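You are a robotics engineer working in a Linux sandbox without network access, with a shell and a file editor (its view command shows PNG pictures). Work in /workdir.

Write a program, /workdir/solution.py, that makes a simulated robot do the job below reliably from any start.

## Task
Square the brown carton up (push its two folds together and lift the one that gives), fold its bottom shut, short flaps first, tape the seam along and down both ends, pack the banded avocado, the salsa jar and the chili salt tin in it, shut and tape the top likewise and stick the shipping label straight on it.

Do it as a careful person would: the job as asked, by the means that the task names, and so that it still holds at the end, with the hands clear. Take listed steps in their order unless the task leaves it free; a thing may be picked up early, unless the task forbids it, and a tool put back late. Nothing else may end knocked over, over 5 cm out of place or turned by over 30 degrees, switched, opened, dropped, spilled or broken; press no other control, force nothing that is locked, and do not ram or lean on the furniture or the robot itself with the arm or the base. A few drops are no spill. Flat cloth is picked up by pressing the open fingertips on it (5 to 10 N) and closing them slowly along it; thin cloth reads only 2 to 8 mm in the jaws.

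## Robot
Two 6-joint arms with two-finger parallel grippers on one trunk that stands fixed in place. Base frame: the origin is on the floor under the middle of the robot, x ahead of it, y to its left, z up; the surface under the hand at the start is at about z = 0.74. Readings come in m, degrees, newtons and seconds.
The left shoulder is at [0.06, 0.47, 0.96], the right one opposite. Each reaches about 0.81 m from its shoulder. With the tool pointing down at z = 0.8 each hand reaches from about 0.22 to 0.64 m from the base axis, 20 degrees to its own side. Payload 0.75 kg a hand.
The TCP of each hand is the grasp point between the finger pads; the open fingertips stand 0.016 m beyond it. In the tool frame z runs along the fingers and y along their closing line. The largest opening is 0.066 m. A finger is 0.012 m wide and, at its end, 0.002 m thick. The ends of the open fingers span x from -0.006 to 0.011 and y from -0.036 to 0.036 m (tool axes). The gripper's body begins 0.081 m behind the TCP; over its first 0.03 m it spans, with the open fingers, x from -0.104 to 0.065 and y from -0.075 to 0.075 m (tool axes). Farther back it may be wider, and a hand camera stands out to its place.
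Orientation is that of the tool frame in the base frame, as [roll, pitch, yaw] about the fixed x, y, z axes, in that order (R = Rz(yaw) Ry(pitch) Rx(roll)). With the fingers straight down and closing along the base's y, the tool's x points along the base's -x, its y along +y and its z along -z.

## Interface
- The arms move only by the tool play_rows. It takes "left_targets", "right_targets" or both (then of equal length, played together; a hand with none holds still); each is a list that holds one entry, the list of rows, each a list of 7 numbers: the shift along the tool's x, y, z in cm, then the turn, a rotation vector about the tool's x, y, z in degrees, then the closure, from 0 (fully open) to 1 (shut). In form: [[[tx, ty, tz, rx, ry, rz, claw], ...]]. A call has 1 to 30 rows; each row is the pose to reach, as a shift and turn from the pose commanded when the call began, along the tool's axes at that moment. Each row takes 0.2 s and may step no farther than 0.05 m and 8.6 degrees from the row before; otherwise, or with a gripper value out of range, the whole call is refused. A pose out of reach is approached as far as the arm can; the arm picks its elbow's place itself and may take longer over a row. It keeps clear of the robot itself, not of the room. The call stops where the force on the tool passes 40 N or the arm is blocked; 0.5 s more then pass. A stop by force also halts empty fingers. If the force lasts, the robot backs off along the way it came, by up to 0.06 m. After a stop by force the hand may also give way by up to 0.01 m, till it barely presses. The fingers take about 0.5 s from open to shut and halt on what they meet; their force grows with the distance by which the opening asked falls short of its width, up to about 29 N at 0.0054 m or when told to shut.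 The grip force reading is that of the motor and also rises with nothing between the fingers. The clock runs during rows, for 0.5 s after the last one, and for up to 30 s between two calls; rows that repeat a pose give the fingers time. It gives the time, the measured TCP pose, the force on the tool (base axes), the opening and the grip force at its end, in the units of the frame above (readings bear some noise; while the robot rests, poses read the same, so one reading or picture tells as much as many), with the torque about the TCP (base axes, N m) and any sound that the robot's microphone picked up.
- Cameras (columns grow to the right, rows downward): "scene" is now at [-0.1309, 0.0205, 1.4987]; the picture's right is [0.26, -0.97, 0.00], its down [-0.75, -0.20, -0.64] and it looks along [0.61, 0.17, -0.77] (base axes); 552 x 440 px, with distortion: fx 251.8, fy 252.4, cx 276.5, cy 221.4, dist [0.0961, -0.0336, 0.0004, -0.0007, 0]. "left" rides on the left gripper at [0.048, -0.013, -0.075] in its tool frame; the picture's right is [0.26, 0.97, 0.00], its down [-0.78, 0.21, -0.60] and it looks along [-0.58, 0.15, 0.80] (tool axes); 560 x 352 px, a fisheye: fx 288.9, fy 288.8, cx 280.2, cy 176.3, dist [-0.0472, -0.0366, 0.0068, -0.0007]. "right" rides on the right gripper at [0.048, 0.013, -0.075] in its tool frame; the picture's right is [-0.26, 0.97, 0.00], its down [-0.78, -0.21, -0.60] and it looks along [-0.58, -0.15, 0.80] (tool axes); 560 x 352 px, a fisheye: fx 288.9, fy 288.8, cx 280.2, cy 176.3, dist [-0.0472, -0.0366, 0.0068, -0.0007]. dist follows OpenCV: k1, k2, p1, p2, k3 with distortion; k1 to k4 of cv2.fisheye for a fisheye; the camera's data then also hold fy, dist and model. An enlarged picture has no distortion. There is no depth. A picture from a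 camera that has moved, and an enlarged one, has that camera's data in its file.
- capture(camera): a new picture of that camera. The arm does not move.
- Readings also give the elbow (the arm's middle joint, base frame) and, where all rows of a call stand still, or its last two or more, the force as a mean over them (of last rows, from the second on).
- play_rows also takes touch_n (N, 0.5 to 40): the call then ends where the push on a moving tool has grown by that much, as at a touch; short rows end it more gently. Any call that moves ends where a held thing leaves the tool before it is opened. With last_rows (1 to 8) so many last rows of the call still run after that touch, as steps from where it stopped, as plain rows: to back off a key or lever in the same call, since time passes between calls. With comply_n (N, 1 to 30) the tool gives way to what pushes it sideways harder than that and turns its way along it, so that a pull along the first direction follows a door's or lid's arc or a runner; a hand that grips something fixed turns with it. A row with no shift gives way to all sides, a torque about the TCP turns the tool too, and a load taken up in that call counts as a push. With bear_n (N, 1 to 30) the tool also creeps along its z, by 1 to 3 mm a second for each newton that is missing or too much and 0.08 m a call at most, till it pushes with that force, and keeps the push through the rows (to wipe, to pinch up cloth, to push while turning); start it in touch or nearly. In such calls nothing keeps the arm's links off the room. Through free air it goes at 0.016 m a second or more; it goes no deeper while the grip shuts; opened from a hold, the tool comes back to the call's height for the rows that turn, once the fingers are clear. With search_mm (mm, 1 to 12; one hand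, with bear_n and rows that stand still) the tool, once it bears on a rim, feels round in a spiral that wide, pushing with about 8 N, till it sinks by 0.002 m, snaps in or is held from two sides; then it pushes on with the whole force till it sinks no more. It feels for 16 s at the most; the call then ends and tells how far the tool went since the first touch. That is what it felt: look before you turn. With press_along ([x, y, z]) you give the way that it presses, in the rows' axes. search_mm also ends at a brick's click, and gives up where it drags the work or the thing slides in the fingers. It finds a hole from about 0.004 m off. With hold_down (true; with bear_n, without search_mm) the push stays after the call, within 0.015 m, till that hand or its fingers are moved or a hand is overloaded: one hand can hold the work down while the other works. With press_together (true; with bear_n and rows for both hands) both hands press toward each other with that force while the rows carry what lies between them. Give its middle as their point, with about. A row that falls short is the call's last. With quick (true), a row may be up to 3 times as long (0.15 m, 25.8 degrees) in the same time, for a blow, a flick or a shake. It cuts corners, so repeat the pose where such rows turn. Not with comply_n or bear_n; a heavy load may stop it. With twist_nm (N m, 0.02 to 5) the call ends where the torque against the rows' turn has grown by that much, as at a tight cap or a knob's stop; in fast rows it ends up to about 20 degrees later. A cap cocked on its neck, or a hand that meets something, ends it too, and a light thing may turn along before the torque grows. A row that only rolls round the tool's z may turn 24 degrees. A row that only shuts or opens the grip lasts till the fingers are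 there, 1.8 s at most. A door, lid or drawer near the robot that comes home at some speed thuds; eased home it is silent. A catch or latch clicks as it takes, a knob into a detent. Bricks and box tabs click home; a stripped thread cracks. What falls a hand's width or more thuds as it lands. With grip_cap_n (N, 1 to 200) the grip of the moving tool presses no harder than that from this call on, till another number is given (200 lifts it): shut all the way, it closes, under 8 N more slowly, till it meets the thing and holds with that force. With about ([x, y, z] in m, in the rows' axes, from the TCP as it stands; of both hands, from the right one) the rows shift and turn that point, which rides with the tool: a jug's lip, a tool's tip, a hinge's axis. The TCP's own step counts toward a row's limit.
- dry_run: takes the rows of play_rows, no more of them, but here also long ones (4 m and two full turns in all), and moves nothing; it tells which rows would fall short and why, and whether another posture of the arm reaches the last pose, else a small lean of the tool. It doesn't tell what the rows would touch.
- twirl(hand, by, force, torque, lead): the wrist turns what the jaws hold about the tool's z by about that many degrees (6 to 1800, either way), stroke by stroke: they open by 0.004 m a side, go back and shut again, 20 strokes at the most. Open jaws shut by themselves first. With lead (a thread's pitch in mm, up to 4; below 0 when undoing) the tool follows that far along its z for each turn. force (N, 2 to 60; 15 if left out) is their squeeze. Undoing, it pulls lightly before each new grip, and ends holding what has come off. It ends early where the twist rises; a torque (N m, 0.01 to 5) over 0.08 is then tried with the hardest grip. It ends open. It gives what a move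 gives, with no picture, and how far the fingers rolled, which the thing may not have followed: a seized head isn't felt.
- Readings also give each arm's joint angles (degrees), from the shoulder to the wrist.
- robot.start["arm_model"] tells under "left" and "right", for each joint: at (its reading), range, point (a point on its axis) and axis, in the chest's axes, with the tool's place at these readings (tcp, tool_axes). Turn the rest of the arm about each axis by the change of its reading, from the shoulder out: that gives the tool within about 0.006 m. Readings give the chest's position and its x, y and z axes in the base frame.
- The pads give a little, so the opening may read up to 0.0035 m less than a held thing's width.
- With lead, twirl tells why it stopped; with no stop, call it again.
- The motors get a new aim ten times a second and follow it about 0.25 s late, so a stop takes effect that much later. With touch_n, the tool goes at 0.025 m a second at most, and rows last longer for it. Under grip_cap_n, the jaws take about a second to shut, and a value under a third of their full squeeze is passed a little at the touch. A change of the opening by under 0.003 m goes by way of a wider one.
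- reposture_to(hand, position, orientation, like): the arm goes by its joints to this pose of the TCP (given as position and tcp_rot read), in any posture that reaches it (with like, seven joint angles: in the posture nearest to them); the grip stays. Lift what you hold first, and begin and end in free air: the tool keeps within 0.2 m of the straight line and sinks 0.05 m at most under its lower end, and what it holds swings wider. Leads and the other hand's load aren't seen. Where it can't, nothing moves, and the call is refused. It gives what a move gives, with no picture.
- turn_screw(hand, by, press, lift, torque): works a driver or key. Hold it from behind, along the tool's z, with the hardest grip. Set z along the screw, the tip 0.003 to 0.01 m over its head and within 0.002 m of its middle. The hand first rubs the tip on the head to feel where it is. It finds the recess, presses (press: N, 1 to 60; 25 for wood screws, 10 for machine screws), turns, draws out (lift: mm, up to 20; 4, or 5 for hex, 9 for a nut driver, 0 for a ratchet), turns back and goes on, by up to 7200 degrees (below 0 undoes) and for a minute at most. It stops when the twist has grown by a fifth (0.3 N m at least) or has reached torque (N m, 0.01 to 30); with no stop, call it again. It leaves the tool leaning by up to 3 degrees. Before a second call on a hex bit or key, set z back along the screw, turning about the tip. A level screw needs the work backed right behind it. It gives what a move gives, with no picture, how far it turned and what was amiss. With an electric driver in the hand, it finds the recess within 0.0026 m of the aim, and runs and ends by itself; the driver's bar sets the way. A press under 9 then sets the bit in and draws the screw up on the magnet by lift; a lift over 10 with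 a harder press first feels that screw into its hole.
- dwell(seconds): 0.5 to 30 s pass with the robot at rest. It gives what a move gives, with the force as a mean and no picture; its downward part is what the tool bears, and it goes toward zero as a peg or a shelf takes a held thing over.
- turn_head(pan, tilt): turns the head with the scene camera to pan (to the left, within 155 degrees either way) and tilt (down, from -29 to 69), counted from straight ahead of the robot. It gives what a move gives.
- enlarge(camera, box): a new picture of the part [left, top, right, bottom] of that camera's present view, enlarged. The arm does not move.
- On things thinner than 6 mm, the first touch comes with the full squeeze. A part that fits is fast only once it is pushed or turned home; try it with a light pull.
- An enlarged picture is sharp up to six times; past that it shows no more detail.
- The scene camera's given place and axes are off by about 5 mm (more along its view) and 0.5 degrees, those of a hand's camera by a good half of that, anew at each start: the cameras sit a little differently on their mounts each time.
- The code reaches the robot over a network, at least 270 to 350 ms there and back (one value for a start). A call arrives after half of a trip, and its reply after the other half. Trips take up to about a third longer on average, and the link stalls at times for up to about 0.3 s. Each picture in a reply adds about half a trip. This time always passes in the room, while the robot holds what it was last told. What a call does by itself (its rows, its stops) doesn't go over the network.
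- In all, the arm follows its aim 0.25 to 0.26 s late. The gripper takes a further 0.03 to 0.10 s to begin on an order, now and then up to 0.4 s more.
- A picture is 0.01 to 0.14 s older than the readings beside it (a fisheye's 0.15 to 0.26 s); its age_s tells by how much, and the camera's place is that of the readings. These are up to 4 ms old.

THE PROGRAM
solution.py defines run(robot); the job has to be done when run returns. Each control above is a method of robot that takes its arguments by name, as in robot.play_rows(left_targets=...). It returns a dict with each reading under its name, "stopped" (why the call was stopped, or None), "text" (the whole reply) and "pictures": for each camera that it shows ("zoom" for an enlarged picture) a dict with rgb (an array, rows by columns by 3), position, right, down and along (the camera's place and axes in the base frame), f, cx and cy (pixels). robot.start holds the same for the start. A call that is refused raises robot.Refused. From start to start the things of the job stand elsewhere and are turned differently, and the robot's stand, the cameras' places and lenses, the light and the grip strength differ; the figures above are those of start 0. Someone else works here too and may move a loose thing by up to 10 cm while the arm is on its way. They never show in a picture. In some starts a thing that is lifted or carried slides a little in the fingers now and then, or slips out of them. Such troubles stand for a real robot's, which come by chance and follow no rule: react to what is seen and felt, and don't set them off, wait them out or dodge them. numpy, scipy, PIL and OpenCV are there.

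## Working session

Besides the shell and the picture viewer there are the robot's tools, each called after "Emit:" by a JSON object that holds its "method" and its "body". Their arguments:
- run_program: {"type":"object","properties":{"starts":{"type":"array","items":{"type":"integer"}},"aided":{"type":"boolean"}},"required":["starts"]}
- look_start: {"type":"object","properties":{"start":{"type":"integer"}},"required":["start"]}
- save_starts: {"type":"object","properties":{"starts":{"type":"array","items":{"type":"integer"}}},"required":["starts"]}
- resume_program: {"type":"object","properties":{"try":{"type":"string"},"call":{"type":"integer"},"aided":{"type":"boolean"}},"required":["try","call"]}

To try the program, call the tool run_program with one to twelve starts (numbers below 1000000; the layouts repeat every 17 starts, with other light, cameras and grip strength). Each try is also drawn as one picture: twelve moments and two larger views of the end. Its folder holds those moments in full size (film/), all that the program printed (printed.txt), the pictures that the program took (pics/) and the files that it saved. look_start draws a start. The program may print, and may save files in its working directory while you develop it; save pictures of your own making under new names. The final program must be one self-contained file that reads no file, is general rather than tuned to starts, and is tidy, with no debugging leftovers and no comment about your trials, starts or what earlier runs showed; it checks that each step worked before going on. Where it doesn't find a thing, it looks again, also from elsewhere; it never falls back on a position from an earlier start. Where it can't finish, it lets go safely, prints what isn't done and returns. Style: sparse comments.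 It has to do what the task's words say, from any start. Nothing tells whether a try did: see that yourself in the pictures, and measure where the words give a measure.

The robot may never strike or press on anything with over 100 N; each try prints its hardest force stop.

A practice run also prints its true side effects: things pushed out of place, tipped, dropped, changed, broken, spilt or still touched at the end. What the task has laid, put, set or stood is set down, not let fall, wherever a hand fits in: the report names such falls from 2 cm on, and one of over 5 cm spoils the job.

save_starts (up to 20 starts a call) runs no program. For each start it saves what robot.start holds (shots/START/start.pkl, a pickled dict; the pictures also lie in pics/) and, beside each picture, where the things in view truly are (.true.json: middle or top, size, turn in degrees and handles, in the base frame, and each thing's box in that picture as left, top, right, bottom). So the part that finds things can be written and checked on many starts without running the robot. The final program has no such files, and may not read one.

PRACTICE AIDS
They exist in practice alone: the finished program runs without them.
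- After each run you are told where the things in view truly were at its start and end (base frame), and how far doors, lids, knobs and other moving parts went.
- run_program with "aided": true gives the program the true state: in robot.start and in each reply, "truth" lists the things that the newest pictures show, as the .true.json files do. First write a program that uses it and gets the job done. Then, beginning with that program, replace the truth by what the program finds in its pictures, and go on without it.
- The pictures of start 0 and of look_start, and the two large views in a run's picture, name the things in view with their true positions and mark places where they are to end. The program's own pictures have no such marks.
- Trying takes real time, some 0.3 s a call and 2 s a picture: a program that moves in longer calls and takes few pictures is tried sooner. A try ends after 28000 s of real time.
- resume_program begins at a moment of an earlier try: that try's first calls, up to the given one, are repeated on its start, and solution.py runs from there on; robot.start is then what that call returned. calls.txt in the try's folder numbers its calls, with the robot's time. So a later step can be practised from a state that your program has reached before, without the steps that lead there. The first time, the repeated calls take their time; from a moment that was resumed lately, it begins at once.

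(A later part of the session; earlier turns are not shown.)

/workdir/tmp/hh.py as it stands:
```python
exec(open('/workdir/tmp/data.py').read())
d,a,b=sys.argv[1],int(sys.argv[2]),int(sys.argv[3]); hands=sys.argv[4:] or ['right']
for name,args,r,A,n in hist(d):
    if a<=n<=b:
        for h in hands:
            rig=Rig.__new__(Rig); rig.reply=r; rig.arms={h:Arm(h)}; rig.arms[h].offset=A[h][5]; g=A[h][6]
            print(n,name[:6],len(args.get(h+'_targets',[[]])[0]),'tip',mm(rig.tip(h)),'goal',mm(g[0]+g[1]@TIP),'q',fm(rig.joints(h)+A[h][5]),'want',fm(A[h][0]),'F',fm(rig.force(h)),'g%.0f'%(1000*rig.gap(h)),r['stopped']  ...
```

```bash
cd /workdir; cat src/60_flaps.py src/65_tape.py
```

```text
# ---------------------------------------------------------------- the flaps

UNDERSIDE = vec(0.012, 0, -0.004)


def start_short_flap(rig, carton, name):
    """A finger's sloping back presses on the edge and draws the flap in, which also squares the walls."""
    R = tool(heading(-carton.hinge(name)[1]), 38, -90 if name == 'far' else 90)
    beyond = -carton.hinge(name)[1] * 0.019 - Z * 0.009

    def pose(angle, over=0, force=0):
        return at_tip(carton.on_flap(name, angle, FLAP)[0] + beyond + Z * over, R, 0, -Z * force)

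    rig.enter('right', [pose(0, 0.02), pose(45)])
    rig.settle('right')
    rig.move(right=[pose(0, 0.003)] + [pose(a, 0, 6) for a in range(5, 46, 10)], step=0.008)
    rig.move(right=[pose(30, 0.004), pose(15, 0.015)], step=0.01)
    rig.rise('right')


def short_flap_pose(carton, hand, holding, angle, off=0, force=0):
    """The left hand's shut fingers on the near flap, or the right hand's far finger on the far one."""
    if hand == 'left':
        swerve = np.clip(carton.yaw + 35, 0, 12)
        point, normal = carton.on_flap('near', angle, 0.04 if holding else 0.044, off + 0.002)
        return at_tip(point, tool(carton.yaw - swerve, 47), 0, -normal * force)
    point, normal = carton.on_flap('far', angle, 0.063 if holding else 0.048, off + 0.002)
    point = point - carton.u * JAWS / 2 - carton.n * (0.031 if holding else 0.012)
    return at_tip(point, tool(carton.yaw + 90, 3, 180), JAWS, -normal * force)


def press_short_flaps(rig, carton, holding):
    """Each hand folds one flap and takes the other's push; when holding, the right fingers end astride both edges."""
    first = dict(left=carton.flaps['near'], right=carton.flaps['far'])
    for h in HANDS:
        rig.enter(h, [short_flap_pose(carton, h, holding, a, off) for a, off in ((first[h], 0.012), (105, 0))])
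    rig.settle(*HANDS)
    angles = np.linspace(min(first.values()), 104, 9)
    rig.move(**{h: [short_flap_pose(carton, h, holding, max(first[h], a * gain), 0, min(5, a / 18)) for a in angles]
                for h, gain in zip(HANDS, (1.04, 1))}, step=0.008)
    leaving = HANDS[:1] if holding else HANDS
    rig.call('dwell', seconds=0.5 if holding else 5)
    rig.move(**{h: [short_flap_pose(carton, h, holding, a, off) for a, off in ((85, 0.004), (60, 0.008), (45, 0.015))]
                for h in leaving}, step=0.01)
    carton.flaps.update(dict.fromkeys(('near', 'far'), 98 if holding else 64))
    rig.park(*leaving)


def edge_pose(carton, hand, angle, over=0, force=0):
    """The finger's underside lies on a long flap's edge and pins the carton down while it drags the flap in."""
    point = carton.on_flap(hand, angle, FLAP)[0] + Z * over
    along, swerve = (-0.052, 25) if hand == 'left' else (0, 0)
    R = tool(heading(carton.hinge(hand)[1]) + swerve, np.interp(angle, (60, 90), (62, 57)))
    contact = UNDERSIDE + Z * np.interp(angle, (44, 90), (0, 0.026))
    return point + carton.u * along - R @ contact, R, 0, -Z * force


def fold_long_flap(rig, carton, hand, to, back=0):
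    """back keeps the fingertips farther from the other flap's edge, on which they can wedge."""
    carton, first = copy.copy(carton), carton.flaps[hand]
    carton.centre = carton.centre - carton.hinge(hand)[1] * back
    rig.enter(hand, [edge_pose(carton, hand, first, 0.02)] + [edge_pose(carton, hand, a) for a in (0, 45, 90)])
    rig.settle(hand)
    rig.move(**{hand: [edge_pose(carton, hand, a, 0, 6) for a in np.linspace(first, to, 7)]}, step=0.007)


def leave_long_flap(rig, carton, hand):
    rig.call('dwell', seconds=12)
    rig.move(**{hand: [edge_pose(carton, hand, a, 0.004) for a in (75, 60, 45)] + [edge_pose(carton, hand, 40, 0.02)]},
             step=0.008)
    rig.rise(hand)
    carton.flaps[hand] = 48


def fold_first_long_flap(scene):
    """The right hand keeps the short flaps down meanwhile, or the long one would jam on their edges."""
    rig, carton = scene.rig, scene.carton
    press_short_flaps(rig, carton, True)
    held = scene.fitted(carton, 0.008, 1, dict(near=60), dict(far=60)).lowest('near', 'far') > 80
    carton.flaps.update(dict.fromkeys(('near', 'far'), 86 if held else 60))
    if held:
        fold_long_flap(rig, carton, 'left', 58)
        rig.rise('right')
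        rig.move(left=[edge_pose(carton, 'left', a, 0, 8) for a in (68, 79, 90)], step=0.007)
        leave_long_flap(rig, carton, 'left')


def slide_carton(rig, carton, place, yaw):
    """Takes the standing carton by its right long flap and draws it to a place."""
    point = carton.on_flap('right', carton.flaps['right'], 0.035, -CARD / 2)[0]
    goal = vec(*place[:2], carton.centre[2])
    grasp = at_tip(point, tool(carton.yaw, 10))
    way = carried(grasp, [(carton.centre, rz(carton.yaw)), (goal, rz(yaw))])
    rig.enter('right', [(grasp[0] + Z * 0.05, grasp[1], 0.04)] + way)
    rig.settle('right')
    rig.move(right=way[0], step=0.012)
    if rig.pinch('right') > 0.001:
        rig.move(right=way[1], step=0.01, swing=2)
        rig.settle('right')
        carton.centre, carton.yaw = goal, yaw
    rig.release('right', 0.03)
    rig.park('right')


def hold_flaps_shut(rig, carton):
    R = tool(carton.yaw - 20, 45)
    rig.enter('left', [at_tip(carton.at(-0.06, 0, 0.065), R, JAWS), at_tip(carton.at(-0.06), R)])
    rig.settle('left')
    return rig.move(left=at_tip(carton.at(-0.06, 0, 0.007), R, JAWS, -Z * 15), step=0.006) and rig.lag('left')[2] > -0.012


def fold_flaps(scene):
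    """Short flaps first; all four spring half way back until they are held and taped."""
    rig, carton = scene.rig, scene.carton
        before, astray = dict(carton.flaps), max(norm((carton.centre - scene.work)[:2]) / 0.02, abs(carton.yaw - WORK_YAW) / 8)
        if carton.lowest(*FLAPS) > 38:
            return
        if carton.flaps['left'] > 25:
            hand = 'right' if carton.flaps['left'] > 38 else 'left'
            fold_long_flap(rig, carton, hand, 90, 0.003 * (tried % 3) * (carton.flaps[hand] > 15))
            leave_long_flap(rig, carton, hand)
        elif astray > 1 + tried / 6 and carton.skew > -5:
            slide_carton(rig, carton, scene.work, WORK_YAW)
        elif carton.lowest('near', 'far') < 45:
            press_short_flaps(rig, carton, False)
            carton.skew /= 2
        else:
            fold_first_long_flap(scene)
        rig.park(*HANDS)
        scene.measure(before)
    raise Failed('the flaps did not stay folded')


def fold_bottom(scene):
    for name in ('far', 'near'):
        start_short_flap(scene.rig, scene.carton, name)
        scene.rig.park('right')
        scene.carton.flaps[name], scene.carton.skew = 20, scene.carton.skew * 0.7
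        scene.measure(skew=4)
    fold_flaps(scene)


def fold_top(scene):
    scene.measure()
    fold_flaps(scene)


# ---------------------------------------------------------------- the tape gun

GRIP, ROLLER, ROLLER_RADIUS = vec(-0.056, -0.0175, 0.001), vec(0.1415, -0.0505, 0), 0.012
GUN_BODY = np.vstack([lattice((-153, -33), (-28, -6), (-18, 18)), drum(55, (-29, 0, 29), 33.5, 7.5),
                      lattice((130, 153), (-62, -25), (-29, 29))])
GUN_HEIGHT, HANDLE = TABLE + 0.029, 0.0215
CANT = 1.5  # degrees by which the gun leans, so that pressing it down wedges its handle against the gripper


class Gun:
    """The gun in the right hand; its x runs from the handle to the roller, its z along the roll's axis."""

    def __init__(self, rig):
        self.rig = rig
        self.seat(tool(0, 52, 180).T, tool(0, 52, 180).T @ (Z * 0.004 - GRIP))

    def seat(self, axes, origin):
        """Takes the gun's axes and origin in the tool frame."""
        self.axes, self.origin, self.roller, self.grip = axes, origin, origin + axes @ ROLLER, -axes.T @ origin

    def carry(self):
        arm = self.rig.arms['right']
        arm.load, arm.lever = (0.3, self.origin + self.axes @ X * 0.02), self.roller
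        arm.held = self.origin + GUN_BODY @ self.axes.T

    def fit(self, view):
        """Finds the gun's seat in the fingers from its red hub and the dark end of its roller."""
        p, R = self.rig.pose('right')
        tone, size, grip = tones(view.rgb), view.metres_per_pixel(p), self.grip
        marks = ((tone[..., 1], 0.25, 37, (33.5, 7.5), 25), (-tone[..., 0], 0.4, 12, (141.5, -50.5), 27))

        def score(tried, scale):
            turns, total = Rotation.from_rotvec(tried[:, :3], degrees=True).as_matrix(), 0
            for image, step, radius, centre, height in marks:
                image, rings = cv2.GaussianBlur(image, (0, 0), 0.5 * scale / size), []
                for r in (max(1, radius - 1500 * scale), radius + 1500 * scale):
                    local = (drum(r, (height,), *centre) - grip) @ turns.transpose(0, 2, 1) + tried[:, None, 3:]
                    rings.append(sample(image, view.project(p + local @ (R @ self.axes).T)))
                total = total + np.tanh((rings[0] - rings[1]) / step).mean(1) / 2
            return total

        x, value = anneal(score, np.zeros(6), vec(0.7, 5, 0.5, 0.008, 0.001, 0.006),
                          (0.006, 0.005, 0.004, 0.003, 0.002, 0.0015, 0.0015))
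        axes = self.axes @ turn(x[:3])
        self.seat(axes, self.axes @ x[3:] - axes @ grip)
        return value

    def pose(self, roller, travel, lean, push=None):
        """The hand's pose with the roller at a place and the handle leaning back from the upright."""
        R = turn(-travel * CANT) @ np.c_[-Z, -travel, np.cross(Z, travel)] @ rz(-lean) @ self.axes.T
        return roller - R @ self.roller, R, 0, push


def gun_way(grip, yaw, axes):
    """Down to the grip of the lying gun; the hand turns a little off its line where the wrist would be at a limit."""
    ways = [[(grip + Z * 0.11, rz(yaw + off) @ axes.T), (grip + Z * 0.025, R), (grip, R)]
            for off in (0, 4, -4, 8, -8, 12, -12) for R in [rz(yaw + off) @ tool(0, 37, 180)]]
    return easiest('right', ways, 8)


def fetch_gun(scene):
    rig = scene.rig
    for _ in range(5):
        lying, gun = scene.find('tape gun'), Gun(rig)
        over, near, grasp = gun_way(lying.place + rz(lying.yaw) @ GRIP + Z * scene.gun_higher, lying.yaw, gun.axes)
        rig.enter('right', [(*over, JAWS), near, grasp])
        if not scene.moved('tape gun', 0.012):
            rig.move(right=(near[0] + Z * 0.02, near[1]), step=0.015)
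            rig.settle('right')
            rig.move(right=grasp, step=0.01)
            rig.pinch('right')
            if rig.holds('right', HANDLE, 0.005):
                gun.carry()
                rig.arms['right'].put_back = lambda: put_gun_down(scene, gun, lying.place, lying.yaw)
                rig.move(right=over, step=0.012)
                return gun
            rig.release('right')
            rig.move(right=over)
        rig.park('right')
    raise Failed('the tape gun could not be picked up')


def put_gun_down(scene, gun, centre, yaw):
    rig, lying = scene.rig, scene.things['tape gun']
    over, near, grasp = gun_way(centre + rz(yaw) @ np.maximum(gun.grip, vec(-1, -1, -0.002)), yaw, gun.axes)
    rig.enter('right', [over, near, grasp])
    rig.move(right=near, step=0.01)
    rig.arms['right'].unload()
    rig.move(right=(*grasp, None, -Z), step=0.004)
    rig.release('right')
    lying.place, lying.yaw = centre, yaw
    rig.move(right=[(near[0] + Z * 0.02,), over])
    rig.park('right')


def move_gun(scene, centre, yaw):
    for _ in range(4):
        try:
            return put_gun_down(scene, fetch_gun(scene), centre, yaw)
        except Slipped as slip:
            scene.lost('tape gun', slip)
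    raise Failed('the tape gun keeps slipping out')


def gun_aside(scene):
    """Place and yaw for the gun well out of the way, or None if it is no nearer than that."""
    place = vec(0.44, max(scene.rig.side + 0.115, -0.64), GUN_HEIGHT)
    return (place, 5) if scene.things['tape gun'].place[1] > place[1] + 0.025 else None


def tape_pose(gun, carton, along, up, lean, onward=0, down=0, across=0):
    """The roller's axis by along and up from the middle of the shut top, pushed toward the near end and down."""
    return gun.pose(carton.at(along, across, CARD + up), -carton.u, lean, -carton.u * onward - Z * down)


def tape_way(gun, carton):
    r, F, leg = ROLLER_RADIUS, 8, np.interp(carton.depth, (WALL, WALL + FLAP), (0.05, 0.058))
    wall = END + r
    stages = ([(wall + 0.025, -0.05, 15, 0, 0, -0.11), (wall + 0.025, -0.05, 15)],
              [(wall + 0.008, -0.048, 15), (wall, -0.036, 15, 10.5)],
              [(wall, 0.004, 15, 10.5), (wall, r + 0.012, 15, 3), (END - 0.018, r + 0.014, 14)],
              [(END - 0.02, r, 12, 0, F), (-0.01, r, 0, 1, F)],
              [(0.03 - END, r, -35, 0, F)],
              [(0.012 - END, r, -55, 0, F), (-END - 0.006, r, -60, 0, F), (-wall - 0.002, 0.008, -66, 0, 2),
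               (-wall - 0.003, -0.005, -66, 0, 1)],
              [(-wall, -0.009, -66, -F, 1), (-wall, -leg, -66, -F, 1)],
              [(-wall, -leg - 0.004, -38, -F, 1)],
              [(-wall - 0.035, -leg - 0.004, -38), (-wall - 0.035, 0.04, -30)])
    return [[tape_pose(gun, carton, *step) for step in stage] for stage in stages]


def steady_pose(carton, over=0, force=0):
    return at_tip(carton.at(0.005, 0.04, CARD + over), tool(carton.yaw - 62, 60, -90), 0, -Z * force)


def sight_gun(scene, gun):
    """Shows the upright gun to the head camera, since it settles in the fingers; tells whether it sits well."""
    rig, carton = scene.rig, scene.carton
    show = gun.pose(carton.at(0.104, -0.16) * vec(1, 1, 0) + Z * 0.89, rz(carton.yaw + 140)[:, 0], 0)
    rig.enter('right', [show] + sum(tape_way(gun, carton), []))
    for _ in range(2):
        p, R = rig.pose('right')
        seen = gun.fit(scene.eye.look(p + R @ (gun.origin + gun.axes @ X * 0.03), 0.13)) > 0.6
        gun.carry()
        if seen and gun.grip[2] < -0.012:
            scene.gun_higher = min(0.008, scene.gun_higher + 0.005)
            return False
        if seen:
            return rig.holds('right', HANDLE, 0.005)
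    return False


def run_tape(rig, gun, carton):
    """Up the far end, along the seam and down the near end; tells whether tape was heard to run all the way."""
    ran = []
    for k, stage in enumerate(tape_way(gun, carton) if hold_flaps_shut(rig, carton) else []):
        if k == 4:
            p = rig.goal('left')[0]
            rig.move(left=[(p + Z * 0.03,), (p + Z * 0.04 + carton.n * 0.2,)])
        rig.sounds = []
        if not rig.move(right=stage, step=0.02 if k in (0, 8) else 0.008, swing=4) or norm(rig.lag('right')) > 0.035:
            rig.move(right=(rig.pose('right')[0] + Z * 0.04,), step=0.01)
            break
        ran += [k] * ('rip' in rig.sounds)
        if k == 4:
            p, R, *_ = steady_pose(carton, 0.025)
            rig.move(left=[(p - R[:, 2] * vec(0.12, 0.12, 0) + Z * 0.02, R, 0), (p, R)])
            rig.move(left=steady_pose(carton, 0, 20), step=0.006)
    rig.shift('left', Z * 0.05)
    rig.park('left')
    return {2, 3, 6} <= set(ran)


def tape_shows(scene):
    """Whether the tape shows all along the seam and down the near end."""
    carton = scene.carton
    view = scene.eye.look(carton.at(-0.02, 0, -0.02), 0.14)
    points = [carton.at(along, 0, CARD) for along in np.linspace(-0.096, 0.096, 13)] \
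        + [carton.at(-END, 0, -down) for down in (0.009, 0.016, 0.023)]
    across = np.linspace(-0.015, 0.015, 7)[:, None] * carton.n
    seen = sample(tones(view.rgb), view.project(np.array(points)[:, None] + across)) - scene.wood
    return (np.median(seen[..., 1], 1) > 0.01).all()


def tape_seam(scene, rest):
    """rest is the place and yaw at which the gun is laid down afterwards."""
    for _ in range(5):
        fold_flaps(scene)
        ran = astray = False
        try:
            gun = fetch_gun(scene)
            ran = sight_gun(scene, gun) and run_tape(scene.rig, gun, scene.carton)
            put_gun_down(scene, gun, *rest)
        except Slipped as slip:
            scene.lost('tape gun', slip)
            astray = True
        scene.measure(dict.fromkeys(FLAPS, 90))
        if ran and tape_shows(scene):
            try:
                return astray and move_gun(scene, *rest)
            except Failed as trouble:
                return print(f'The tape gun stays where it fell, since {trouble}.')
    raise Failed('the tape did not take')


def tape_bottom(scene):
    gun = scene.things['tape gun']
    tape_seam(scene, gun.place[1] > -0.5 and gun_aside(scene) or (gun.place, gun.yaw))


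def tape_top(scene):
    tape_seam(scene, scene.gun_home)
```

```bash
cd /workdir; cat src/70_flip.py src/75_goods.py src/80_label.py src/90_job.py src/dev.py
```

```text
# ---------------------------------------------------------------- turning the carton

def resting_height(angle, foot=HALF_DEPTH + FLAP):
    """Height of the walls' middle when the carton leans by angle from standing on an end that is foot below."""
    return TABLE + foot * cos(angle) + HALF_WIDTH * sin(angle)


def carried(grasp, frames):
    """The hand's poses while the thing that it holds goes through the frames (origin, axes)."""
    (p, R), (c0, M0) = grasp[:2], frames[0]
    return [(c + M @ M0.T @ (p - c0), M @ M0.T @ R) for c, M in frames]


def carry_carton(scene, way, end, sink, **pace):
    """Carries the carton along way to rest as end; if it slips out it may have fallen back or on."""
    rig, start, (p0, R0) = scene.rig, scene.carton, scene.rig.goal('right')
    guesses = [end]
    if rig.move(right=way, **pace):
        rig.shift('right', -Z * sink, step=0.004)
    else:
        p, R = rig.goal('right')
        guesses = [carton.placed(p + R @ R0.T @ (start.middle - p0), heading(R @ R0.T @ start.u)) for carton in (start, end)]
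    rig.release('right', 0.02 if end.lying else 0.03)
    scene.expect(guesses[-1])
    if end.lying:
        rig.shift('right', scene.carton.u * 0.05, step=0.01)
    rig.park('right')
    seen = [carton for carton in guesses if scene.expect(carton) and scene.sees_carton(reach=0.022, skew=5)]
    if not seen:
        raise Failed('the carton was not found after it was set down')
    scene.expect(max(seen, key=lambda carton: carton.score))


def lay_way(carton, place, swerve):
    """Round the far end to the right long flap, then with the carton to its side."""
    start = carton.middle
    p, R, *_ = at_tip(carton.at(END - 0.025, -WIDTH / 2 - 0.0015) * vec(1, 1, 0) + Z * (TABLE + 0.028),
                      tool(carton.yaw + 180, 57))
    frames = [(start, rz(carton.yaw))]
    for angle, part in ((4, 0), (12, 0.3), (25, 0.6), (45, 0.85), (60, 1), (75, 1), (90, 1)):
        c = (start + (place - start) * part) * vec(1, 1, 0) + Z * (resting_height(angle) + 0.012)
        frames.append((c, rz(carton.yaw + (-90 - carton.yaw) * part) @ turn(-X * angle)))
    before = p + R @ TIP - R[:, 2] * 0.042
    return [at_tip(before - carton.n * 0.06 + Z * 0.04, rz(-25) @ R, 0.024), at_tip(before, rz(-swerve) @ R)] \
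        + carried((p, R), frames)


def lay_on_side(scene, place):
    """Takes the upturned carton by the end of a long flap on which it stands, and lays it down, mouth to the robot."""
    rig = scene.rig
    for _ in range(5):
        carton = scene.carton
        way = easiest('right', [lay_way(carton, place, swerve) for swerve in (0, 5, 10, 15)], 8)
        rig.enter('left', [steady_pose(carton, 0.02)])
        rig.move(left=steady_pose(carton, 0, 12), step=0.006)
        rig.enter('right', way)
        rig.move(right=way[1], step=0.015)
        rig.settle('right')
        rig.move(right=(*way[2], None, -carton.u * 3), step=0.006)
        if rig.pinch('right') > 0.001 and norm(rig.lag('right')) < 0.012:
            rig.park('left')
            end = Carton(vec(place[0] - HALF_DEPTH, place[1], TABLE + HALF_WIDTH), -90, WALL + 0.001, lying=True)
            carry_carton(scene, way[3:], end, 0.012, step=0.015, swing=4)
        else:
            rig.release('right', 0.024)
            rig.move(right=way[1::-1], step=0.015)
            rig.park(*HANDS)
            scene.measure()
        if scene.carton.lying:
            return
    raise Failed('the carton could not be laid on its side')


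def stand_way(centre, yaw, place, foot, facing=WORK_YAW):
    """For the carton on its side: takes the upper flap that points to the robot and swings it upright."""
    u, v = rz(yaw)[:, 0], rz(yaw)[:, 1]
    hinge, way = centre - v * HALF_DEPTH + Z * (HALF_WIDTH - 0.002), []
    for angle in range(0, 91, 15):
        part, swing = min(1, angle / 30), rz((facing - yaw) * max(0, angle - 30) / 60)
        c = (centre + (place - centre) * part) * vec(1, 1, 0) + Z * (resting_height(90 - angle, foot) + 0.02 * part)
        R = tool(yaw + 90, 66 * (1 - angle / 90), -90)
        way.append(at_tip(c + swing @ (turn(-u * angle) @ (hinge - centre) - R[:, 2] * 0.025), swing @ R)[:2])
    return way


def stand_up(scene, place):
    """Stands the lying carton up at a place, with the end that faced the robot on top."""
    rig = scene.rig
    for _ in range(4):
        carton = scene.carton
        facing = WORK_YAW - np.clip(0.3 * carton.skew, -4, 0)
        way = stand_way(carton.middle, carton.yaw, place, carton.depth - HALF_DEPTH, facing)
        p, R = way[0]
        rig.enter('right', [(p - carton.n * 0.065 - Z * 0.004, R, JAWS)] + way)
        rig.move(right=(p - Z * 0.004,))
        rig.move(right=(p, R, 0), rows=5)
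        rig.move(right=(), rows=2)
        if rig.gap('right') > 0.001:
            end = Carton(place + Z * (TABLE + carton.depth), facing, carton.depth)
            end.skew = carton.skew - 5 * (carton.depth > WALL + 0.01)
            carry_carton(scene, way[1:], end, 0.017)
        else:
            rig.release('right')
            rig.shift('right', -carton.n * 0.065)
            rig.park('right')
            scene.measure(reach=0.025, skew=4)
        if not scene.carton.lying:
            return
    raise Failed('the carton could not be stood up')


def turn_bottom_up(scene):
    stand_up(scene, scene.work)


def turn_over(scene):
    """Leaves the carton on its taped bottom, far enough from the tray for the right hand to work in between."""
    lay_on_side(scene, vec(WORK_X, min(scene.work[1] - 0.01, -0.18), 0))
    stand_up(scene, vec(WORK_X, min(scene.work[1], scene.things['tray'].place[1] - 0.36), 0))


# ---------------------------------------------------------------- the goods

# rest: height of the thing's place over its floor; down: from there to the fingertips; slot: along, across, azimuth, tilt.
Grasp = namedtuple('Grasp', 'rest down width force mass slot')
GRASPS = {'tin': Grasp(0.032, 0.009, 0.048, 15, 0.06, (-0.035, 0.037, 115, 25)),
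          'avocado': Grasp(0.027, 0.002, 0.054, 9, 0.13, (-0.002, -0.021, -75, 25)),
          'jar': Grasp(0.066, 0.01, 0.044, 18, 0.15, (0.034, 0.036, 65, 25))}


def standing_ways(scene, name, place, yaw, tilt):
    """Ways down to a good at place on which the hand stays clear of the rest, each with its clearance in mm."""
    tip, blocks = place - Z * GRASPS[name].down, scene.obstacles(name) + [TABLE_TOP]
    for azimuth in (yaw, yaw + 180) if name == 'avocado' else range(0, 360, 20):
        R = tool(azimuth, tilt)
        way = [at_tip(tip + Z * up, R)[:2] for up in (0.07, 0.035, 0)]
        room = 1000 * clearance(np.vstack([hand_points(*pose) for pose in way]), blocks)
        if room > 3:
            yield room, way


def across_way(hand, a, b, height):
    """From over the pose a to over b; the hand turns the way round that its wrist allows."""
    ahead = heading((a[0] + b[0]) / 2 - SHOULDER[hand])
    by = wrap(heading(b[1][:, 2]) - ahead) - wrap(heading(a[1][:, 2]) - ahead)
    return [within_reach(hand, vec(*(a[0] + t * (b[0] - a[0]))[:2], height), rz(t * by) @ a[1]) for t in (0, 0.5, 1)], abs(by)


def best_carry(scene, hand, name, tilt, targets, height):
    """The best ways down to the good, across at height and down to one of the targets, as (rating, pick, across, put)."""
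    good, best = scene.things[name], (0, None, None, None)
    targets = [(room, put) for room, put in targets if ease(hand, put) > 4]
    for room, pick in standing_ways(scene, name, good.place, good.yaw, tilt) if targets else ():
        for space, put in targets if ease(hand, pick) > 4 else ():
            across, turned = across_way(hand, pick[0], put[0], height)
            rating = min(room, space, ease(hand, pick[::-1] + across + put), 15) - turned / 100
            best = max(best, (rating, pick, across, put), key=lambda option: option[0])
    return best


def packing_way(carton, name):
    """The hand enters in the middle between the short flaps and goes sideways only once it is past their edges."""
    grasp = GRASPS[name]
    along, across, azimuth, tilt = grasp.slot
    middle = FLAP * (sin(carton.flaps['near']) - sin(carton.flaps['far'])) / 2
    entry = carton.at(middle + 0.1 * sin(tilt) * cos(azimuth), across)
    slot = carton.at(along, across) * vec(1, 1, 0) + Z * (TABLE + max(0.008 + grasp.rest - grasp.down, 0.036))
    R = tool(carton.yaw + azimuth, tilt)
    return [at_tip(tip, R)[:2] for tip in (entry + Z * 0.03, entry - Z * 0.016, slot)]


def plan_packing(scene, name):
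    height = scene.carton.centre[2] + FLAP + 0.035 + GRASPS[name].rest
    return best_carry(scene, 'right', name, GRASPS[name].slot[3], [(15, packing_way(scene.carton, name))], height)


def plan_relay(scene, name):
    """The left hand's way with the good to a free spot from which the right hand can pack it."""
    good, tray, blocks = scene.things[name], scene.things['tray'].blocks()[0], scene.obstacles(name, 'tray')
    front = (tray.centre - np.abs(tray.axes) @ tray.half)[0] + 0.035
    spots = lattice((1000 * front, 480), (-80, 160), (1000 * TRAY_FLOOR,) * 2)[::2]
    for spot in sorted(spots, key=lambda spot: norm(spot[:2] - vec(0.33, 0.03))):
        if rim_distance(tray, spot) < good.radius * 0.7 + 0.012 or clearance(spot, blocks) < good.radius + 0.012:
            continue
        place = vec(*spot[:2], scene.floor(spot) + GRASPS[name].rest)
        for yaw in (90, 70, 110, 50, 30) if name == 'avocado' else (0,):
            trial = copy.copy(scene)
            trial.things = {**scene.things, name: copy.copy(good)}
            trial.things[name].place, trial.things[name].yaw = place, yaw
            for tilt in (25, 40, 52) if plan_packing(trial, name)[0] > 7 else ():
                plan = best_carry(scene, 'left', name, tilt, standing_ways(scene, name, place + Z * 0.001, yaw, tilt),
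                                  TABLE + 0.1 + GRASPS[name].rest)
                if plan[0] > 5:
                    return plan, trial.things[name]
    raise Failed(f'there is no way to bring the {name} to the carton')


def rim_distance(tray, spot):
    return abs((np.abs((spot - tray.centre) @ tray.axes) - tray.half)[:2].max() + 0.005)


def pick_up(scene, hand, name, pick, across, put):
    """Tells whether the good has arrived over the place for it."""
    rig, grasp = scene.rig, GRASPS[name]
    rig.enter(hand, [(*across[0], JAWS)] + pick + across + put)
    if scene.moved(name):
        return False
    rig.move(**{hand: pick[1]})
    rig.settle(hand)
    rig.move(**{hand: pick[2]}, step=0.007)
    rig.move(**{hand: (None, None, 0)}, rows=3, grip_cap_n=grasp.force)
    rig.move(**{hand: ()}, rows=5)
    if rig.holds(hand, grasp.width):
        rig.arms[hand].load = (grasp.mass, TIP)
        rig.arms[hand].put_back = lambda: rig.rise(hand) or rig.move(**{hand: across[:1] + pick}, step=0.012)
        if rig.move(**{hand: pick[1]}, step=0.008) and rig.move(**{hand: across}, step=0.02, swing=5):
            return True
        rig.arms[hand].put_back()
    let_go(rig, hand, JAWS, pick[-2::-1])
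    return False


def lower(rig, hand, put):
    """Tells whether the hand got all the way down."""
    rig.move(**{hand: put[:1]}, step=0.012)
    rig.settle(hand)
    return rig.move(**{hand: put[1:]}, step=0.006) and rig.lag(hand)[2] > -0.008


def let_go(rig, hand, gap, way):
    rig.release(hand, gap)
    rig.move(**{hand: way}, step=0.012, grip_cap_n=200)
    rig.rise(hand)


def relay(scene, name):
    (_, pick, across, put), laid = plan_relay(scene, name)
    if pick_up(scene, 'left', name, pick, across, put):
        lower(scene.rig, 'left', put)
        let_go(scene.rig, 'left', JAWS, put[-2::-1])
        scene.things[name] = laid


def lower_into_carton(scene, name):
    rig = scene.rig
    over = rig.goal('right')
    for attempt in range(3):
        put = packing_way(scene.measure(), name)
        if lower(rig, 'right', put) or attempt == 2:
            break
        rig.move(right=put[-2::-1] + [over], step=0.012)
    let_go(rig, 'right', min(JAWS, GRASPS[name].width + 0.012), put[-2::-1])


def fell_in(scene, name):
    """Whether a good that has slipped out lies in the carton."""
    scene.look_for(name, scene.things[name].place, 0.2)
    carton = scene.measure()
    return carton.block().distance(vec(*scene.things[name].place[:2], carton.middle[2])) < 0


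def pack(scene, name):
    for _ in range(7):
        scene.find(name)
        rating, *ways = plan_packing(scene, name)
        try:
            if rating < 4:
                relay(scene, name)
            elif pick_up(scene, 'right', name, *ways):
                return lower_into_carton(scene, name)
        except Slipped as slip:
            scene.lost(name, slip)
            if fell_in(scene, name):
                return
        scene.rig.park(*HANDS)
    raise Failed(f'the {name} could not be packed')


def pack_goods(scene):
    for name in GOODS:
        pack(scene, name)
        scene.things[name].place = None
    scene.rig.park('right')


# ---------------------------------------------------------------- the label

LABEL_LENGTH, LABEL_WIDTH, LABEL_BITE, LABEL_ACROSS = 0.114, 0.076, 0.014, 0.022


def label_way(label, carton, roll, swerve, slip=np.zeros(3)):
    """To the end of the label in the feeder and to the camera; then its free end touches down and the fingers swing round it."""
    grasp, show, laying = (R @ turn(Y * swerve) for R in (tool(label.yaw, 65, roll), tool(-75, 80, roll + 35),
                                                          tool(carton.yaw, 63, roll)))
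    along, end = rz(label.yaw)[:, 0], carton.at(LABEL_LENGTH / 2, LABEL_ACROSS, CARD) - laying @ slip
    bite = label.place - along * (LABEL_LENGTH / 2 - LABEL_BITE)
    arc = ((39, 0.092, 0.03), (39, 0.092, 0.012), (36, 0.092, 0), (25, 0.093, 0), (13, 0.094, 0), (3, 0.094, 0))
    return [at_tip(bite - along * 0.04 + Z * 0.01, grasp, 0.024), at_tip(bite, grasp), at_tip(vec(WORK_X, -0.03, 0.95), show)] \
        + [at_tip(end + (Z * sin(a) - carton.u * cos(a)) * r + Z * over, laying) for a, r, over in arc]


def label_seat(view, p, R, swerve):
    """The hand's swerve from the label's length and the label's slip in the fingers, from the edges of the held end."""
    level, size = cv2.morphologyEx(tones(view.rgb)[..., 0], cv2.MORPH_CLOSE, np.ones((13, 13))), view.metres_per_pixel(p)
    edges = [(X * side * x - Z * LABEL_BITE, -Z) for side in (-1, 1) for x in np.linspace(0.016, 0.036, 8)] \
        + [(X * side * LABEL_WIDTH / 2 + Z * z, X * side) for side in (-1, 1) for z in np.linspace(-0.012, 0.014, 8)]
    points, normals = np.array(edges).transpose(1, 0, 2)

    def score(tried, scale):
        image = cv2.GaussianBlur(level, (0, 0), 0.5 * scale / size)
        turns = Rotation.from_rotvec(tried[:, :1] * Y, degrees=True).as_matrix()
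        inner, outer = (sample(image, view.project(p + ((points + normals * s) @ turns + tried[:, None, 1:] + TIP) @ R.T))
                        for s in (-scale, scale))
        return np.tanh((inner - outer) / 0.4).mean(1)

    x, value = anneal(score, vec(swerve, 0, 0, 0), vec(6, 0.004, 0.0004, 0.003), (0.003, 0.002, 0.0015, 0.001, 0.001))
    return value, x[0], x[1:]


def take_label(scene):
    """Pinches the end that stands out of the feeder and draws the label off; gives the way on which to lay it."""
    rig, carton = scene.rig, scene.carton
    for _ in range(4):
        label = scene.find('label')
        roll, swerve = max(((roll, swerve) for swerve in (0, 6, -6, 12, -12, 18, -18) for roll in (-90, 90)),
                           key=lambda hold: min(8, ease('left', label_way(label, carton, *hold))))
        way = label_way(label, carton, roll, swerve)
        rig.enter('left', way)
        rig.settle('left')
        rig.move(left=way[1], step=0.008)
        rig.settle('left')
        p, back = way[1][0] + Z * 0.005, -rz(label.yaw)[:, 0]
        rig.move(left=(p, None, 0.011), rows=4)
        rig.pinch('left')
        rig.move(left=[(p + back * b + Z * up,) for b, up in ((0.02, 0.002), (0.06, 0.012), (0.1, 0.03), (0.1, 0.08))]
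                 + way[2:3], step=0.01)
        value, *seat = label_seat(scene.eye.look(rig.tip('left'), 0.08), *rig.pose('left'), swerve)
        if value > 0.45:
            return label_way(label, carton, roll, *seat)[3:]
        if not scene.look_for('label', label.place, 0.12):
            return way[3:]
        rig.park('left')
    raise Failed('the label could not be taken from the feeder')


def stick_label(scene):
    rig, carton = scene.rig, scene.measure()
    way, R = take_label(scene), tool(carton.yaw + 110, 30)
    rig.move(left=way[:2], step=0.02)
    rig.settle('left')
    rig.move(left=way[2:], step=0.005)
    rig.enter('right', [at_tip(carton.at(along, LABEL_ACROSS, 0.02), R, 0) for along in (0, 0.05, -0.05)])
    rig.settle('right')
    rig.feel('right', -Z, 5, 0.04)
    p = rig.goal('right')[0]

    def dab(*places):
        for along in places:
            down = p + carton.u * along
            rig.move(right=[(rig.goal('right')[0] + Z * 0.01,), (down + Z * 0.01,), (down, None, None, -Z * 5)], rows=2)

    dab(0.017, 0.034, 0.05, 0)
    rig.move(left=(rig.goal('left')[0] + Z * 0.003, None, 0.008), rows=4)
    rig.shift('left', -carton.u * 0.036, step=0.004)
    rig.shift('left', Z * 0.05 - carton.u * 0.03)
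    rig.park('left')
    dab(-0.017, -0.034, -0.05)
    rig.shift('right', Z * 0.02, step=0.01)
    rig.park('right')
    carton = scene.measure()
    label = Thing('label', carton.centre[2] + CARD, [(cuboid((-57, 57), (-38, 38), (0,)), 'white', 1)], 180)
    label.search(scene.eye.look(carton.centre, 0.15), scene.wood, carton.centre, 0.05)
    if label.score < 0.4 or abs(wrap(label.yaw - carton.yaw, 180)) > 15:
        raise Failed('the label does not lie straight on the carton')


# ---------------------------------------------------------------- the job

STEPS = (('squaring the carton up', square_up), ('turning its bottom up', turn_bottom_up),
         ('folding the bottom', fold_bottom), ('taping the bottom', tape_bottom), ('turning the carton over', turn_over),
         ('packing the goods', pack_goods), ('folding the top', fold_top), ('taping the top', tape_top),
         ('sticking the label on', stick_label))


def set_up(robot):
    rig = Rig(robot)
    for hand in HANDS:
        rig.reposture(hand, *PARK[hand])
    eye = Eye(rig)
    calibrate(rig, eye)
    scene = Scene(rig, eye)
    scene.survey()
    return scene


def stand_down(rig):
    """Puts back what the hands still hold and takes them clear, as far as that can be done."""
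    for hand, arm in rig.arms.items():
        for action in (lambda: arm.put_back and arm.put_back(), lambda: rig.release(hand), lambda: rig.park(hand)):
            try:
                action()
            except (Failed, rig.robot.Refused) as trouble:
                print('While letting go:', trouble)


def run(robot):
    scene, done = None, 0
    try:
        scene = set_up(robot)
        for _, step in STEPS:
            step(scene)
            done += 1
    except (Failed, robot.Refused) as trouble:
        print(f'Stopped, since {trouble}. Not done:', ', '.join(name for name, _ in STEPS[done:]))
        if scene:
            stand_down(scene.rig)

# ================= development only
import pickle, os, copy, time, traceback
np.set_printoptions(precision=4,suppress=True,linewidth=170)
LOG=open('log.txt','w') if os.environ.get('OFFLINE') is None else None
def fm(v,n=0,k=1): return '('+','.join('%.*f'%(n,x*k) for x in v)+')'
def mm(v): return fm(v,0,1000)
def log(*a): print(*a,file=LOG,flush=True)
DRY=False; TRUTH={}; MEM={}; NCALL=[0]; SC=[None]; PICS=True
_call=Rig.call
def call(self,name,**args):
    r=_call(self,name,**args); NCALL[0]+=1
    if 'truth' in r:
        [TRUTH.pop(k) for k in list(TRUTH) if 'carton' in k]; TRUTH.update({t['name']:t for t in r['truth']})
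    t=[l[:150] for l in r['text'].split('\n') if l.strip() and not l.startswith(('left_','right_','time','chest','head','right joints','left joints')) and 'truth' not in l and not l.startswith('stops so far')]
    if t and name not in('enlarge','capture'): log('   #%d'%NCALL[0],*t[:3])
    if 'left_position' in r: pickle.dump((name,args,{k:v for k,v in r.items() if k not in('pictures',)},{h:(a.q,a.aim,a.drag,a.trim,a.push,a.offset,a.goal) for h,a in self.arms.items()},NCALL[0]),open('hist.pkl','ab'))
    return r
Rig.call=call
def smark(name,sc,**extra):
    rig,eye=sc.rig,sc.eye
    st={k:v for k,v in rig.__dict__.items() if k not in('robot','tallest')}; st['reply']={k:v for k,v in rig.reply.items() if k!='pictures'}; st['arms']={h:dict(a.__dict__) for h,a in rig.arms.items()}
    pickle.dump((st,eye.correction,eye.whole,[],NCALL[0],dict(TRUTH)),open('mark_%s.pkl'%name,'wb'))
    extra.update(work=sc.work,gun_home=sc.gun_home,gun=None)
    pickle.dump((sc.wood,{n:(t.place,t.yaw,t.height) for n,t in sc.things.items()},sc.carton and sc.carton.__dict__,extra),open('scene_%s.pkl'%name,'wb'))
    log('MARK',name,'call',NCALL[0],'t %.0f'%rig.reply['time_s'],time.strftime('%H:%M:%S'))
def sresume(robot,run,name):
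    st,corr,whole,more,n,T=pickle.load(open('/workdir/runs/%s/mark_%s.pkl'%(run,name),'rb'))
    rig=Rig.__new__(Rig); A={h:Arm(h) for h in HANDS}
    for h in HANDS: A[h].__dict__.update(st['arms'][h])
    rig.robot=robot; rig.sounds=[]; rig.tallest=TABLE_TOP; rig.side=-.68; rig.__dict__.update(st); rig.arms=A; eye=Eye.__new__(Eye); eye.rig=rig; eye.correction=corr; eye.whole=whole; NCALL[0]=n; TRUTH.update(T)
    f='/workdir/runs/%s/scene_%s.pkl'%(run,name)
    if not os.path.exists(f): sc=Scene(rig,eye); sc.survey(); return sc
    sc=Scene.__new__(Scene); sc.rig,sc.eye,sc.things,sc.carton=rig,eye,known_things(),None
    sc.wood,T,C,extra=pickle.load(open(f,'rb')); MEM.update(extra); sc.work,sc.gun_home,sc.gun=extra.get('work'),extra.get('gun_home'),None
    sc.gun_higher=0; sc.gun_home=sc.gun_home or T['tape gun'][:2]
    for a in A.values(): a.put_back=None
    for n,t in sc.things.items(): t.place,t.yaw,t.height=T[n]
    if C: sc.carton=Carton(0,0,0); sc.carton.__dict__.update(C); sc.expect(sc.carton)
    SC[0]=sc
    return sc
def tr(n): return TRUTH.get(n)
def angles():
    s=''
    for n,t in TRUTH.items():
        if n=='brown carton': s='C%s y%.0f t%.0f'%(mm(t['centre']),t['yaw'],t['tilt'])+s
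        elif n.endswith('wall'):
            if 'w=' not in s: s+=' w=%.0f'%(180-t['now'] if 'back' in n else t['now'])
        elif n.endswith('flap') and abs(t['now'])>1.5: s+=' %s%s=%.0f'%(n.split()[2][0].replace('b','k'),n.split()[3][0],t['now'])
    return s
def brief(rig,tag='',hands=HANDS):
    log(tag,*[h[0]+mm(rig.tip(h))+'e'+mm(rig.pose(h)[0]-rig.goal(h)[0])+'F'+fm(rig.force(h)) for h in hands],angles())
def away(rig):
    rig.call('turn_head',pan=-100,tilt=-25); rig.call('capture',camera='scene')
def shot(eye,name,p,r=0.15):
    if DRY: return
    v=eye.look(np.array(p,float),r); cv2.imwrite('s_%s.png'%name,(255*(v.rgb[...,::-1]/255)**.75).astype(np.uint8)); return v
def handshot(rig,h,name):
    p=rig.call('capture',camera=h)['pictures'][h]; cv2.imwrite('s_%s.png'%name,p['rgb'][...,::-1]); return p
def guntrue(R0):
    t=tr('red tape gun'); c=vec(*t['centre']); h=vec(*t['handles'][0])-c
    def f(v):
        R=turn(v)@R0
        return np.r_[(R@vec(-0.093,-0.0175,0)-h)*1000,np.degrees(np.arccos(min(1,R[2,2])))-t['tilt'],v*.05]
    return c,turn(least_squares(f,np.zeros(3)).x)@R0
def gunlog(rig,gun,tag,k=None):
    p,R=rig.pose('right'); RG=R@gun.axes; x=(); f=(lambda P:mm(P)) if k is None else (lambda P:mm((P-k.centre-Z*CARD)@np.c_[k.u,k.n,Z]))
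    if tr('red tape gun') and not DRY:
        c,Rt=guntrue(RG); x=('true',f(c+Rt@ROLLER),'dR',fm(rotvec(RG.T@Rt)),'grip',mm(Rt.T@(p-c)))
    log(tag,'goal',f(rig.goal('right')[0]+rig.goal('right')[1]@gun.roller),'est',f(p+R@gun.roller),*x,'F',fm(rig.force('right')),'g%.1f'%(rig.gap('right')*1000),angles())
TN={'tray':'goods tray','avocado':'banded avocado','jar':'salsa jar','tin':'chili salt tin','label':'shipping label','tape gun':'red tape gun','flat carton':'brown carton'}
def klog(k):
    l,r=tr('brown carton left wall'),tr('brown carton right wall'); e=''
    if l and r and not DRY:
        l,r=vec(*l['centre']),vec(*r['centre']); e='err%s y%+.1f'%(mm((k.centre-(rz(k.yaw)@turn(X*90*k.lying))[:,2]*.051-(l+r)/2)[:2]),wrap(k.yaw-heading(r-l),180))
    log('  carton',mm(k.centre),'y%.1f s%.1f'%(k.yaw,k.skew),fm(list(k.flaps.values())),'%.2f'%k.score,e,'|',angles().partition(' t')[2][2:])
def glog(tag,n,k=None):
    t=tr(TN[n]); log('  ',tag,n,'none' if not t else (mm(vec(*t['centre']) if k is None else (vec(*t['centre'])-k.centre*vec(1,1,0))@rz(k.yaw)),'y%.0f t%.0f'%(t['yaw'],t['tilt'])))
```

```bash
cd /workdir; cat dev/aid.py; cat lg.sh sumup.sh; ./lg.sh 082_start65 fold_bottom END 200 | tail -30; python3 tmp/hh.py 082_start65 328 350
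```

```text
def after(owner,name,f):
    get=(lambda:globals()[name]) if owner is None else (lambda:getattr(owner,name)); old=get()
    def new(*a,**k):
        r=old(*a,**k); f(r,*a,**k); return r
    new.__name__=name
    if owner is None: globals()[name]=new
    else: setattr(owner,name,new)
def lf(r,sc,name,near,reach):
    t=sc.things[name]; T=tr(TN[name]); e=''
    if r and T and not DRY:
        y=T['yaw']+90*(name=='label'); e='err'+mm(t.place[:2]-vec(*T['centre'][:2])-rz(y)[:2,0]*{'avocado':-.0055,'flat carton':.07}.get(name,0))+' y%+.0f'%wrap(t.yaw-y,t.period)
    log('  look',name,*((mm(t.place),'y%.0f'%t.yaw,'%.2f'%t.score,e) if r else ('NO',)))
after(Scene,'look_for',lf)
after(Carton,'fit',lambda r,k,*a:klog(k))
after(Gun,'fit',lambda r,g,*a:gunlog(g.rig,g,'  gunfit %.2f b%.0f %s'%(r,np.degrees(np.arccos(-g.axes[2,2])),mm(-g.axes.T@g.origin))))
after(None,'plan_squaring',lambda r,*a:log('  plan %.0f'%r[0],r[1] is not None and mm(r[1]),r[2]))
after(None,'lift_fold',lambda r,rig,f,y,A,*a:brief(rig,'  lift%d'%A[-1]))
after(Rig,'feel',lambda r,rig,h,*a,**k:brief(rig,'  feel %s'%r,[h]))
after(Rig,'pinch',lambda r,rig,h:brief(rig,'  pinch %.1f'%(1000*r),[h]))
after(Rig,'release',lambda r,rig,h,*a:brief(rig,'  release',[h]))
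for n in('overbend','start_short_flap','press_short_flaps','close_in','fold_long_flap','hold_flaps_shut','slide_carton','drag'): after(None,n,lambda r,rig,*a,n=n:brief(rig,'  '+n))
for n in('run_tape','tape_shows','pick_up','lower','sight_gun','open_flat'): after(None,n,lambda r,*a,n=n:log('  '+n,r))
after(None,'lower_into_carton',lambda r,sc,n,*a:glog('in',n,sc.carton))
def lseat(r,view,p,R,sw):
    t=tr('shipping label'); a=(R@turn(Y*r[1]).T)[:,2]
    log('  seat %.2f sw%.0f->%.1f'%(r[0],sw,r[1]),mm(r[2]),'yaw %.1f'%heading(a),t and (mm(t['centre']),t['yaw']+90,t['tilt']),'gap',SC[0].rig.gap('left'))
after(None,'label_seat',lseat)
after(None,'fetch_gun',lambda r,*a:MEM.update(g=r))
after(Scene,'lost',lambda r,sc,n,s:glog('SLIP',n))
_move=Rig.move
def move(self,*a,**k):
    r=_move(self,*a,**k)
    if k.get('swing')==4 and SC[0] and self.arms['right'].load[0]==.3: gunlog(self,MEM['g'],'   t',SC[0].carton)
    return r
Rig.move=move
NAMES=[s.__name__ for _,s in STEPS]
def job(robot,res=None,upto=None):
    sc=None
    try:
        if res: sc=sresume(robot,*res); first=NAMES.index(res[1])+1 if res[1] in NAMES else 0
        else: sc=set_up(robot); first=0; log([a.offset.round(1) for a in sc.rig.arms.values()],sc.eye.correction,sc.rig.side); smark('cal',sc)
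        SC[0]=sc
        for i,n in list(enumerate(NAMES))[first:]:
            MEM['step']=n; globals()[n](sc)
            if PICS: shot(sc.eye,'%d'%i,sc.carton.block().centre,.17)
            smark(n,sc)
            if n==upto: break
        else: log('ALL DONE'); return sc
    except Exception as e:
        log('FAILED',MEM.get('step'),repr(e),'' if isinstance(e,Failed) else traceback.format_exc())
        if sc: shot(sc.eye,'fail',vec(.42,-.17,.8),.3); brief(sc.rig)
    if sc: away(sc.rig)
    return sc
#!/bin/bash
# lg.sh run_start from [to] [width]: log lines between marks
grep -av '^  look' /workdir/runs/$1/log.txt | sed -n "/MARK $2/,/MARK ${3:-zzz}/p" | cut -c1-${4:-150}
#!/bin/bash
# sumup.sh run : one-line status per start
for d in /workdir/runs/$1_start*; do echo "$(basename $d): $(grep -a '^MARK' $d/log.txt | tail -1 | cut -d' ' -f2-6) | $(grep -a 'FAILED\|ALL DONE' $d/log.txt | cut -c1-110) | stops $(grep -ac 'stopped in' $d/log.txt) open $(grep -a 'open_flat' $d/log.txt | cut -c13 | tr -d '\n') short $(grep -ac 'press_short' $d/log.txt) long $(grep -ac 'fold_long' $d/log.txt) slide $(grep -ac 'slide_carton' $d/log.txt) tape $(grep -a 'run_tape' $d/log.txt | cut -c12 | tr -d '\n') shows $(grep -a 'tape_shows' $d/log.txt | cut -c14 | tr -d '\n')"; done
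MARK fold_bottom call 328 t 679 20:23:29
  pinch 21.8 r(404,-594,759)e(2,-1,-1)F(-4,3,3) C(312,-214,861) y-41 t90 fb=52
FAILED tape_bottom Failed('the right hand cannot reach [ 0.22 -0.43  1.3 ]') 
 l(289,470,1062)e(-5,-0,-0)F(-0,-1,-0) r(255,-473,1414)e(14,-40,118)F(-1,-0,1) C(312,-214,861) y-41 t90
331 play_r 30 tip (403,-595,1005) goal (404,-594,1009) q (-38,-21,136,59,38,99) want (-38,-22,136,58,38,100) F (1,-1,3) g0 
332 play_r 6 tip (402,-595,871) goal (404,-594,873) q (-38,1,148,109,34,38) want (-38,0,148,110,34,38) F (0,-0,3) g66 
335 play_r 5 tip (402,-594,804) goal (401,-594,804) q (-32,11,143,104,21,45) want (-32,11,143,104,21,45) F (-5,2,2) g66 
336 play_r 5 tip (402,-594,759) goal (401,-594,759) q (-32,21,142,125,25,22) want (-32,21,143,126,26,22) F (-4,2,5) g66 
337 play_r 5 tip (403,-594,759) goal (401,-594,759) q (-32,22,142,126,26,21) want (-32,21,143,126,26,22) F (-3,2,3) g22 
338 play_r 2 tip (404,-594,759) goal (401,-594,759) q (-32,22,142,125,26,21) want (-32,21,143,126,26,22) F (-4,3,3) g22 
339 play_r 10 tip (401,-593,871) goal (404,-594,873) q (-38,1,149,109,34,38) want (-38,0,148,110,34,38) F (6,-4,-10) g22 
340 play_r 6 tip (403,-594,1007) goal (404,-594,1009) q (-38,-22,136,59,37,99) want (-38,-22,136,58,38,100) F (1,-1,-10) g22 
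341 play_r 30 tip (269,-414,1257) goal (237,-430,1287) q (15,-54,106,-1,68,23) want (-157,-55,102,152,162,-16) F (2,0,-9) g22 
342 play_r 8 tip (255,-473,1414) goal (237,-430,1287) q (11,-59,102,-17,38,14) want (-157,-55,102,152,162,-16) F (-1,-0,1) g22 
344 turn_h 0 tip (255,-473,1414) goal (237,-430,1287) q (11,-59,102,-18,38,15) want (-157,-55,102,152,162,-16) F (-1,1,-2) g22 
```

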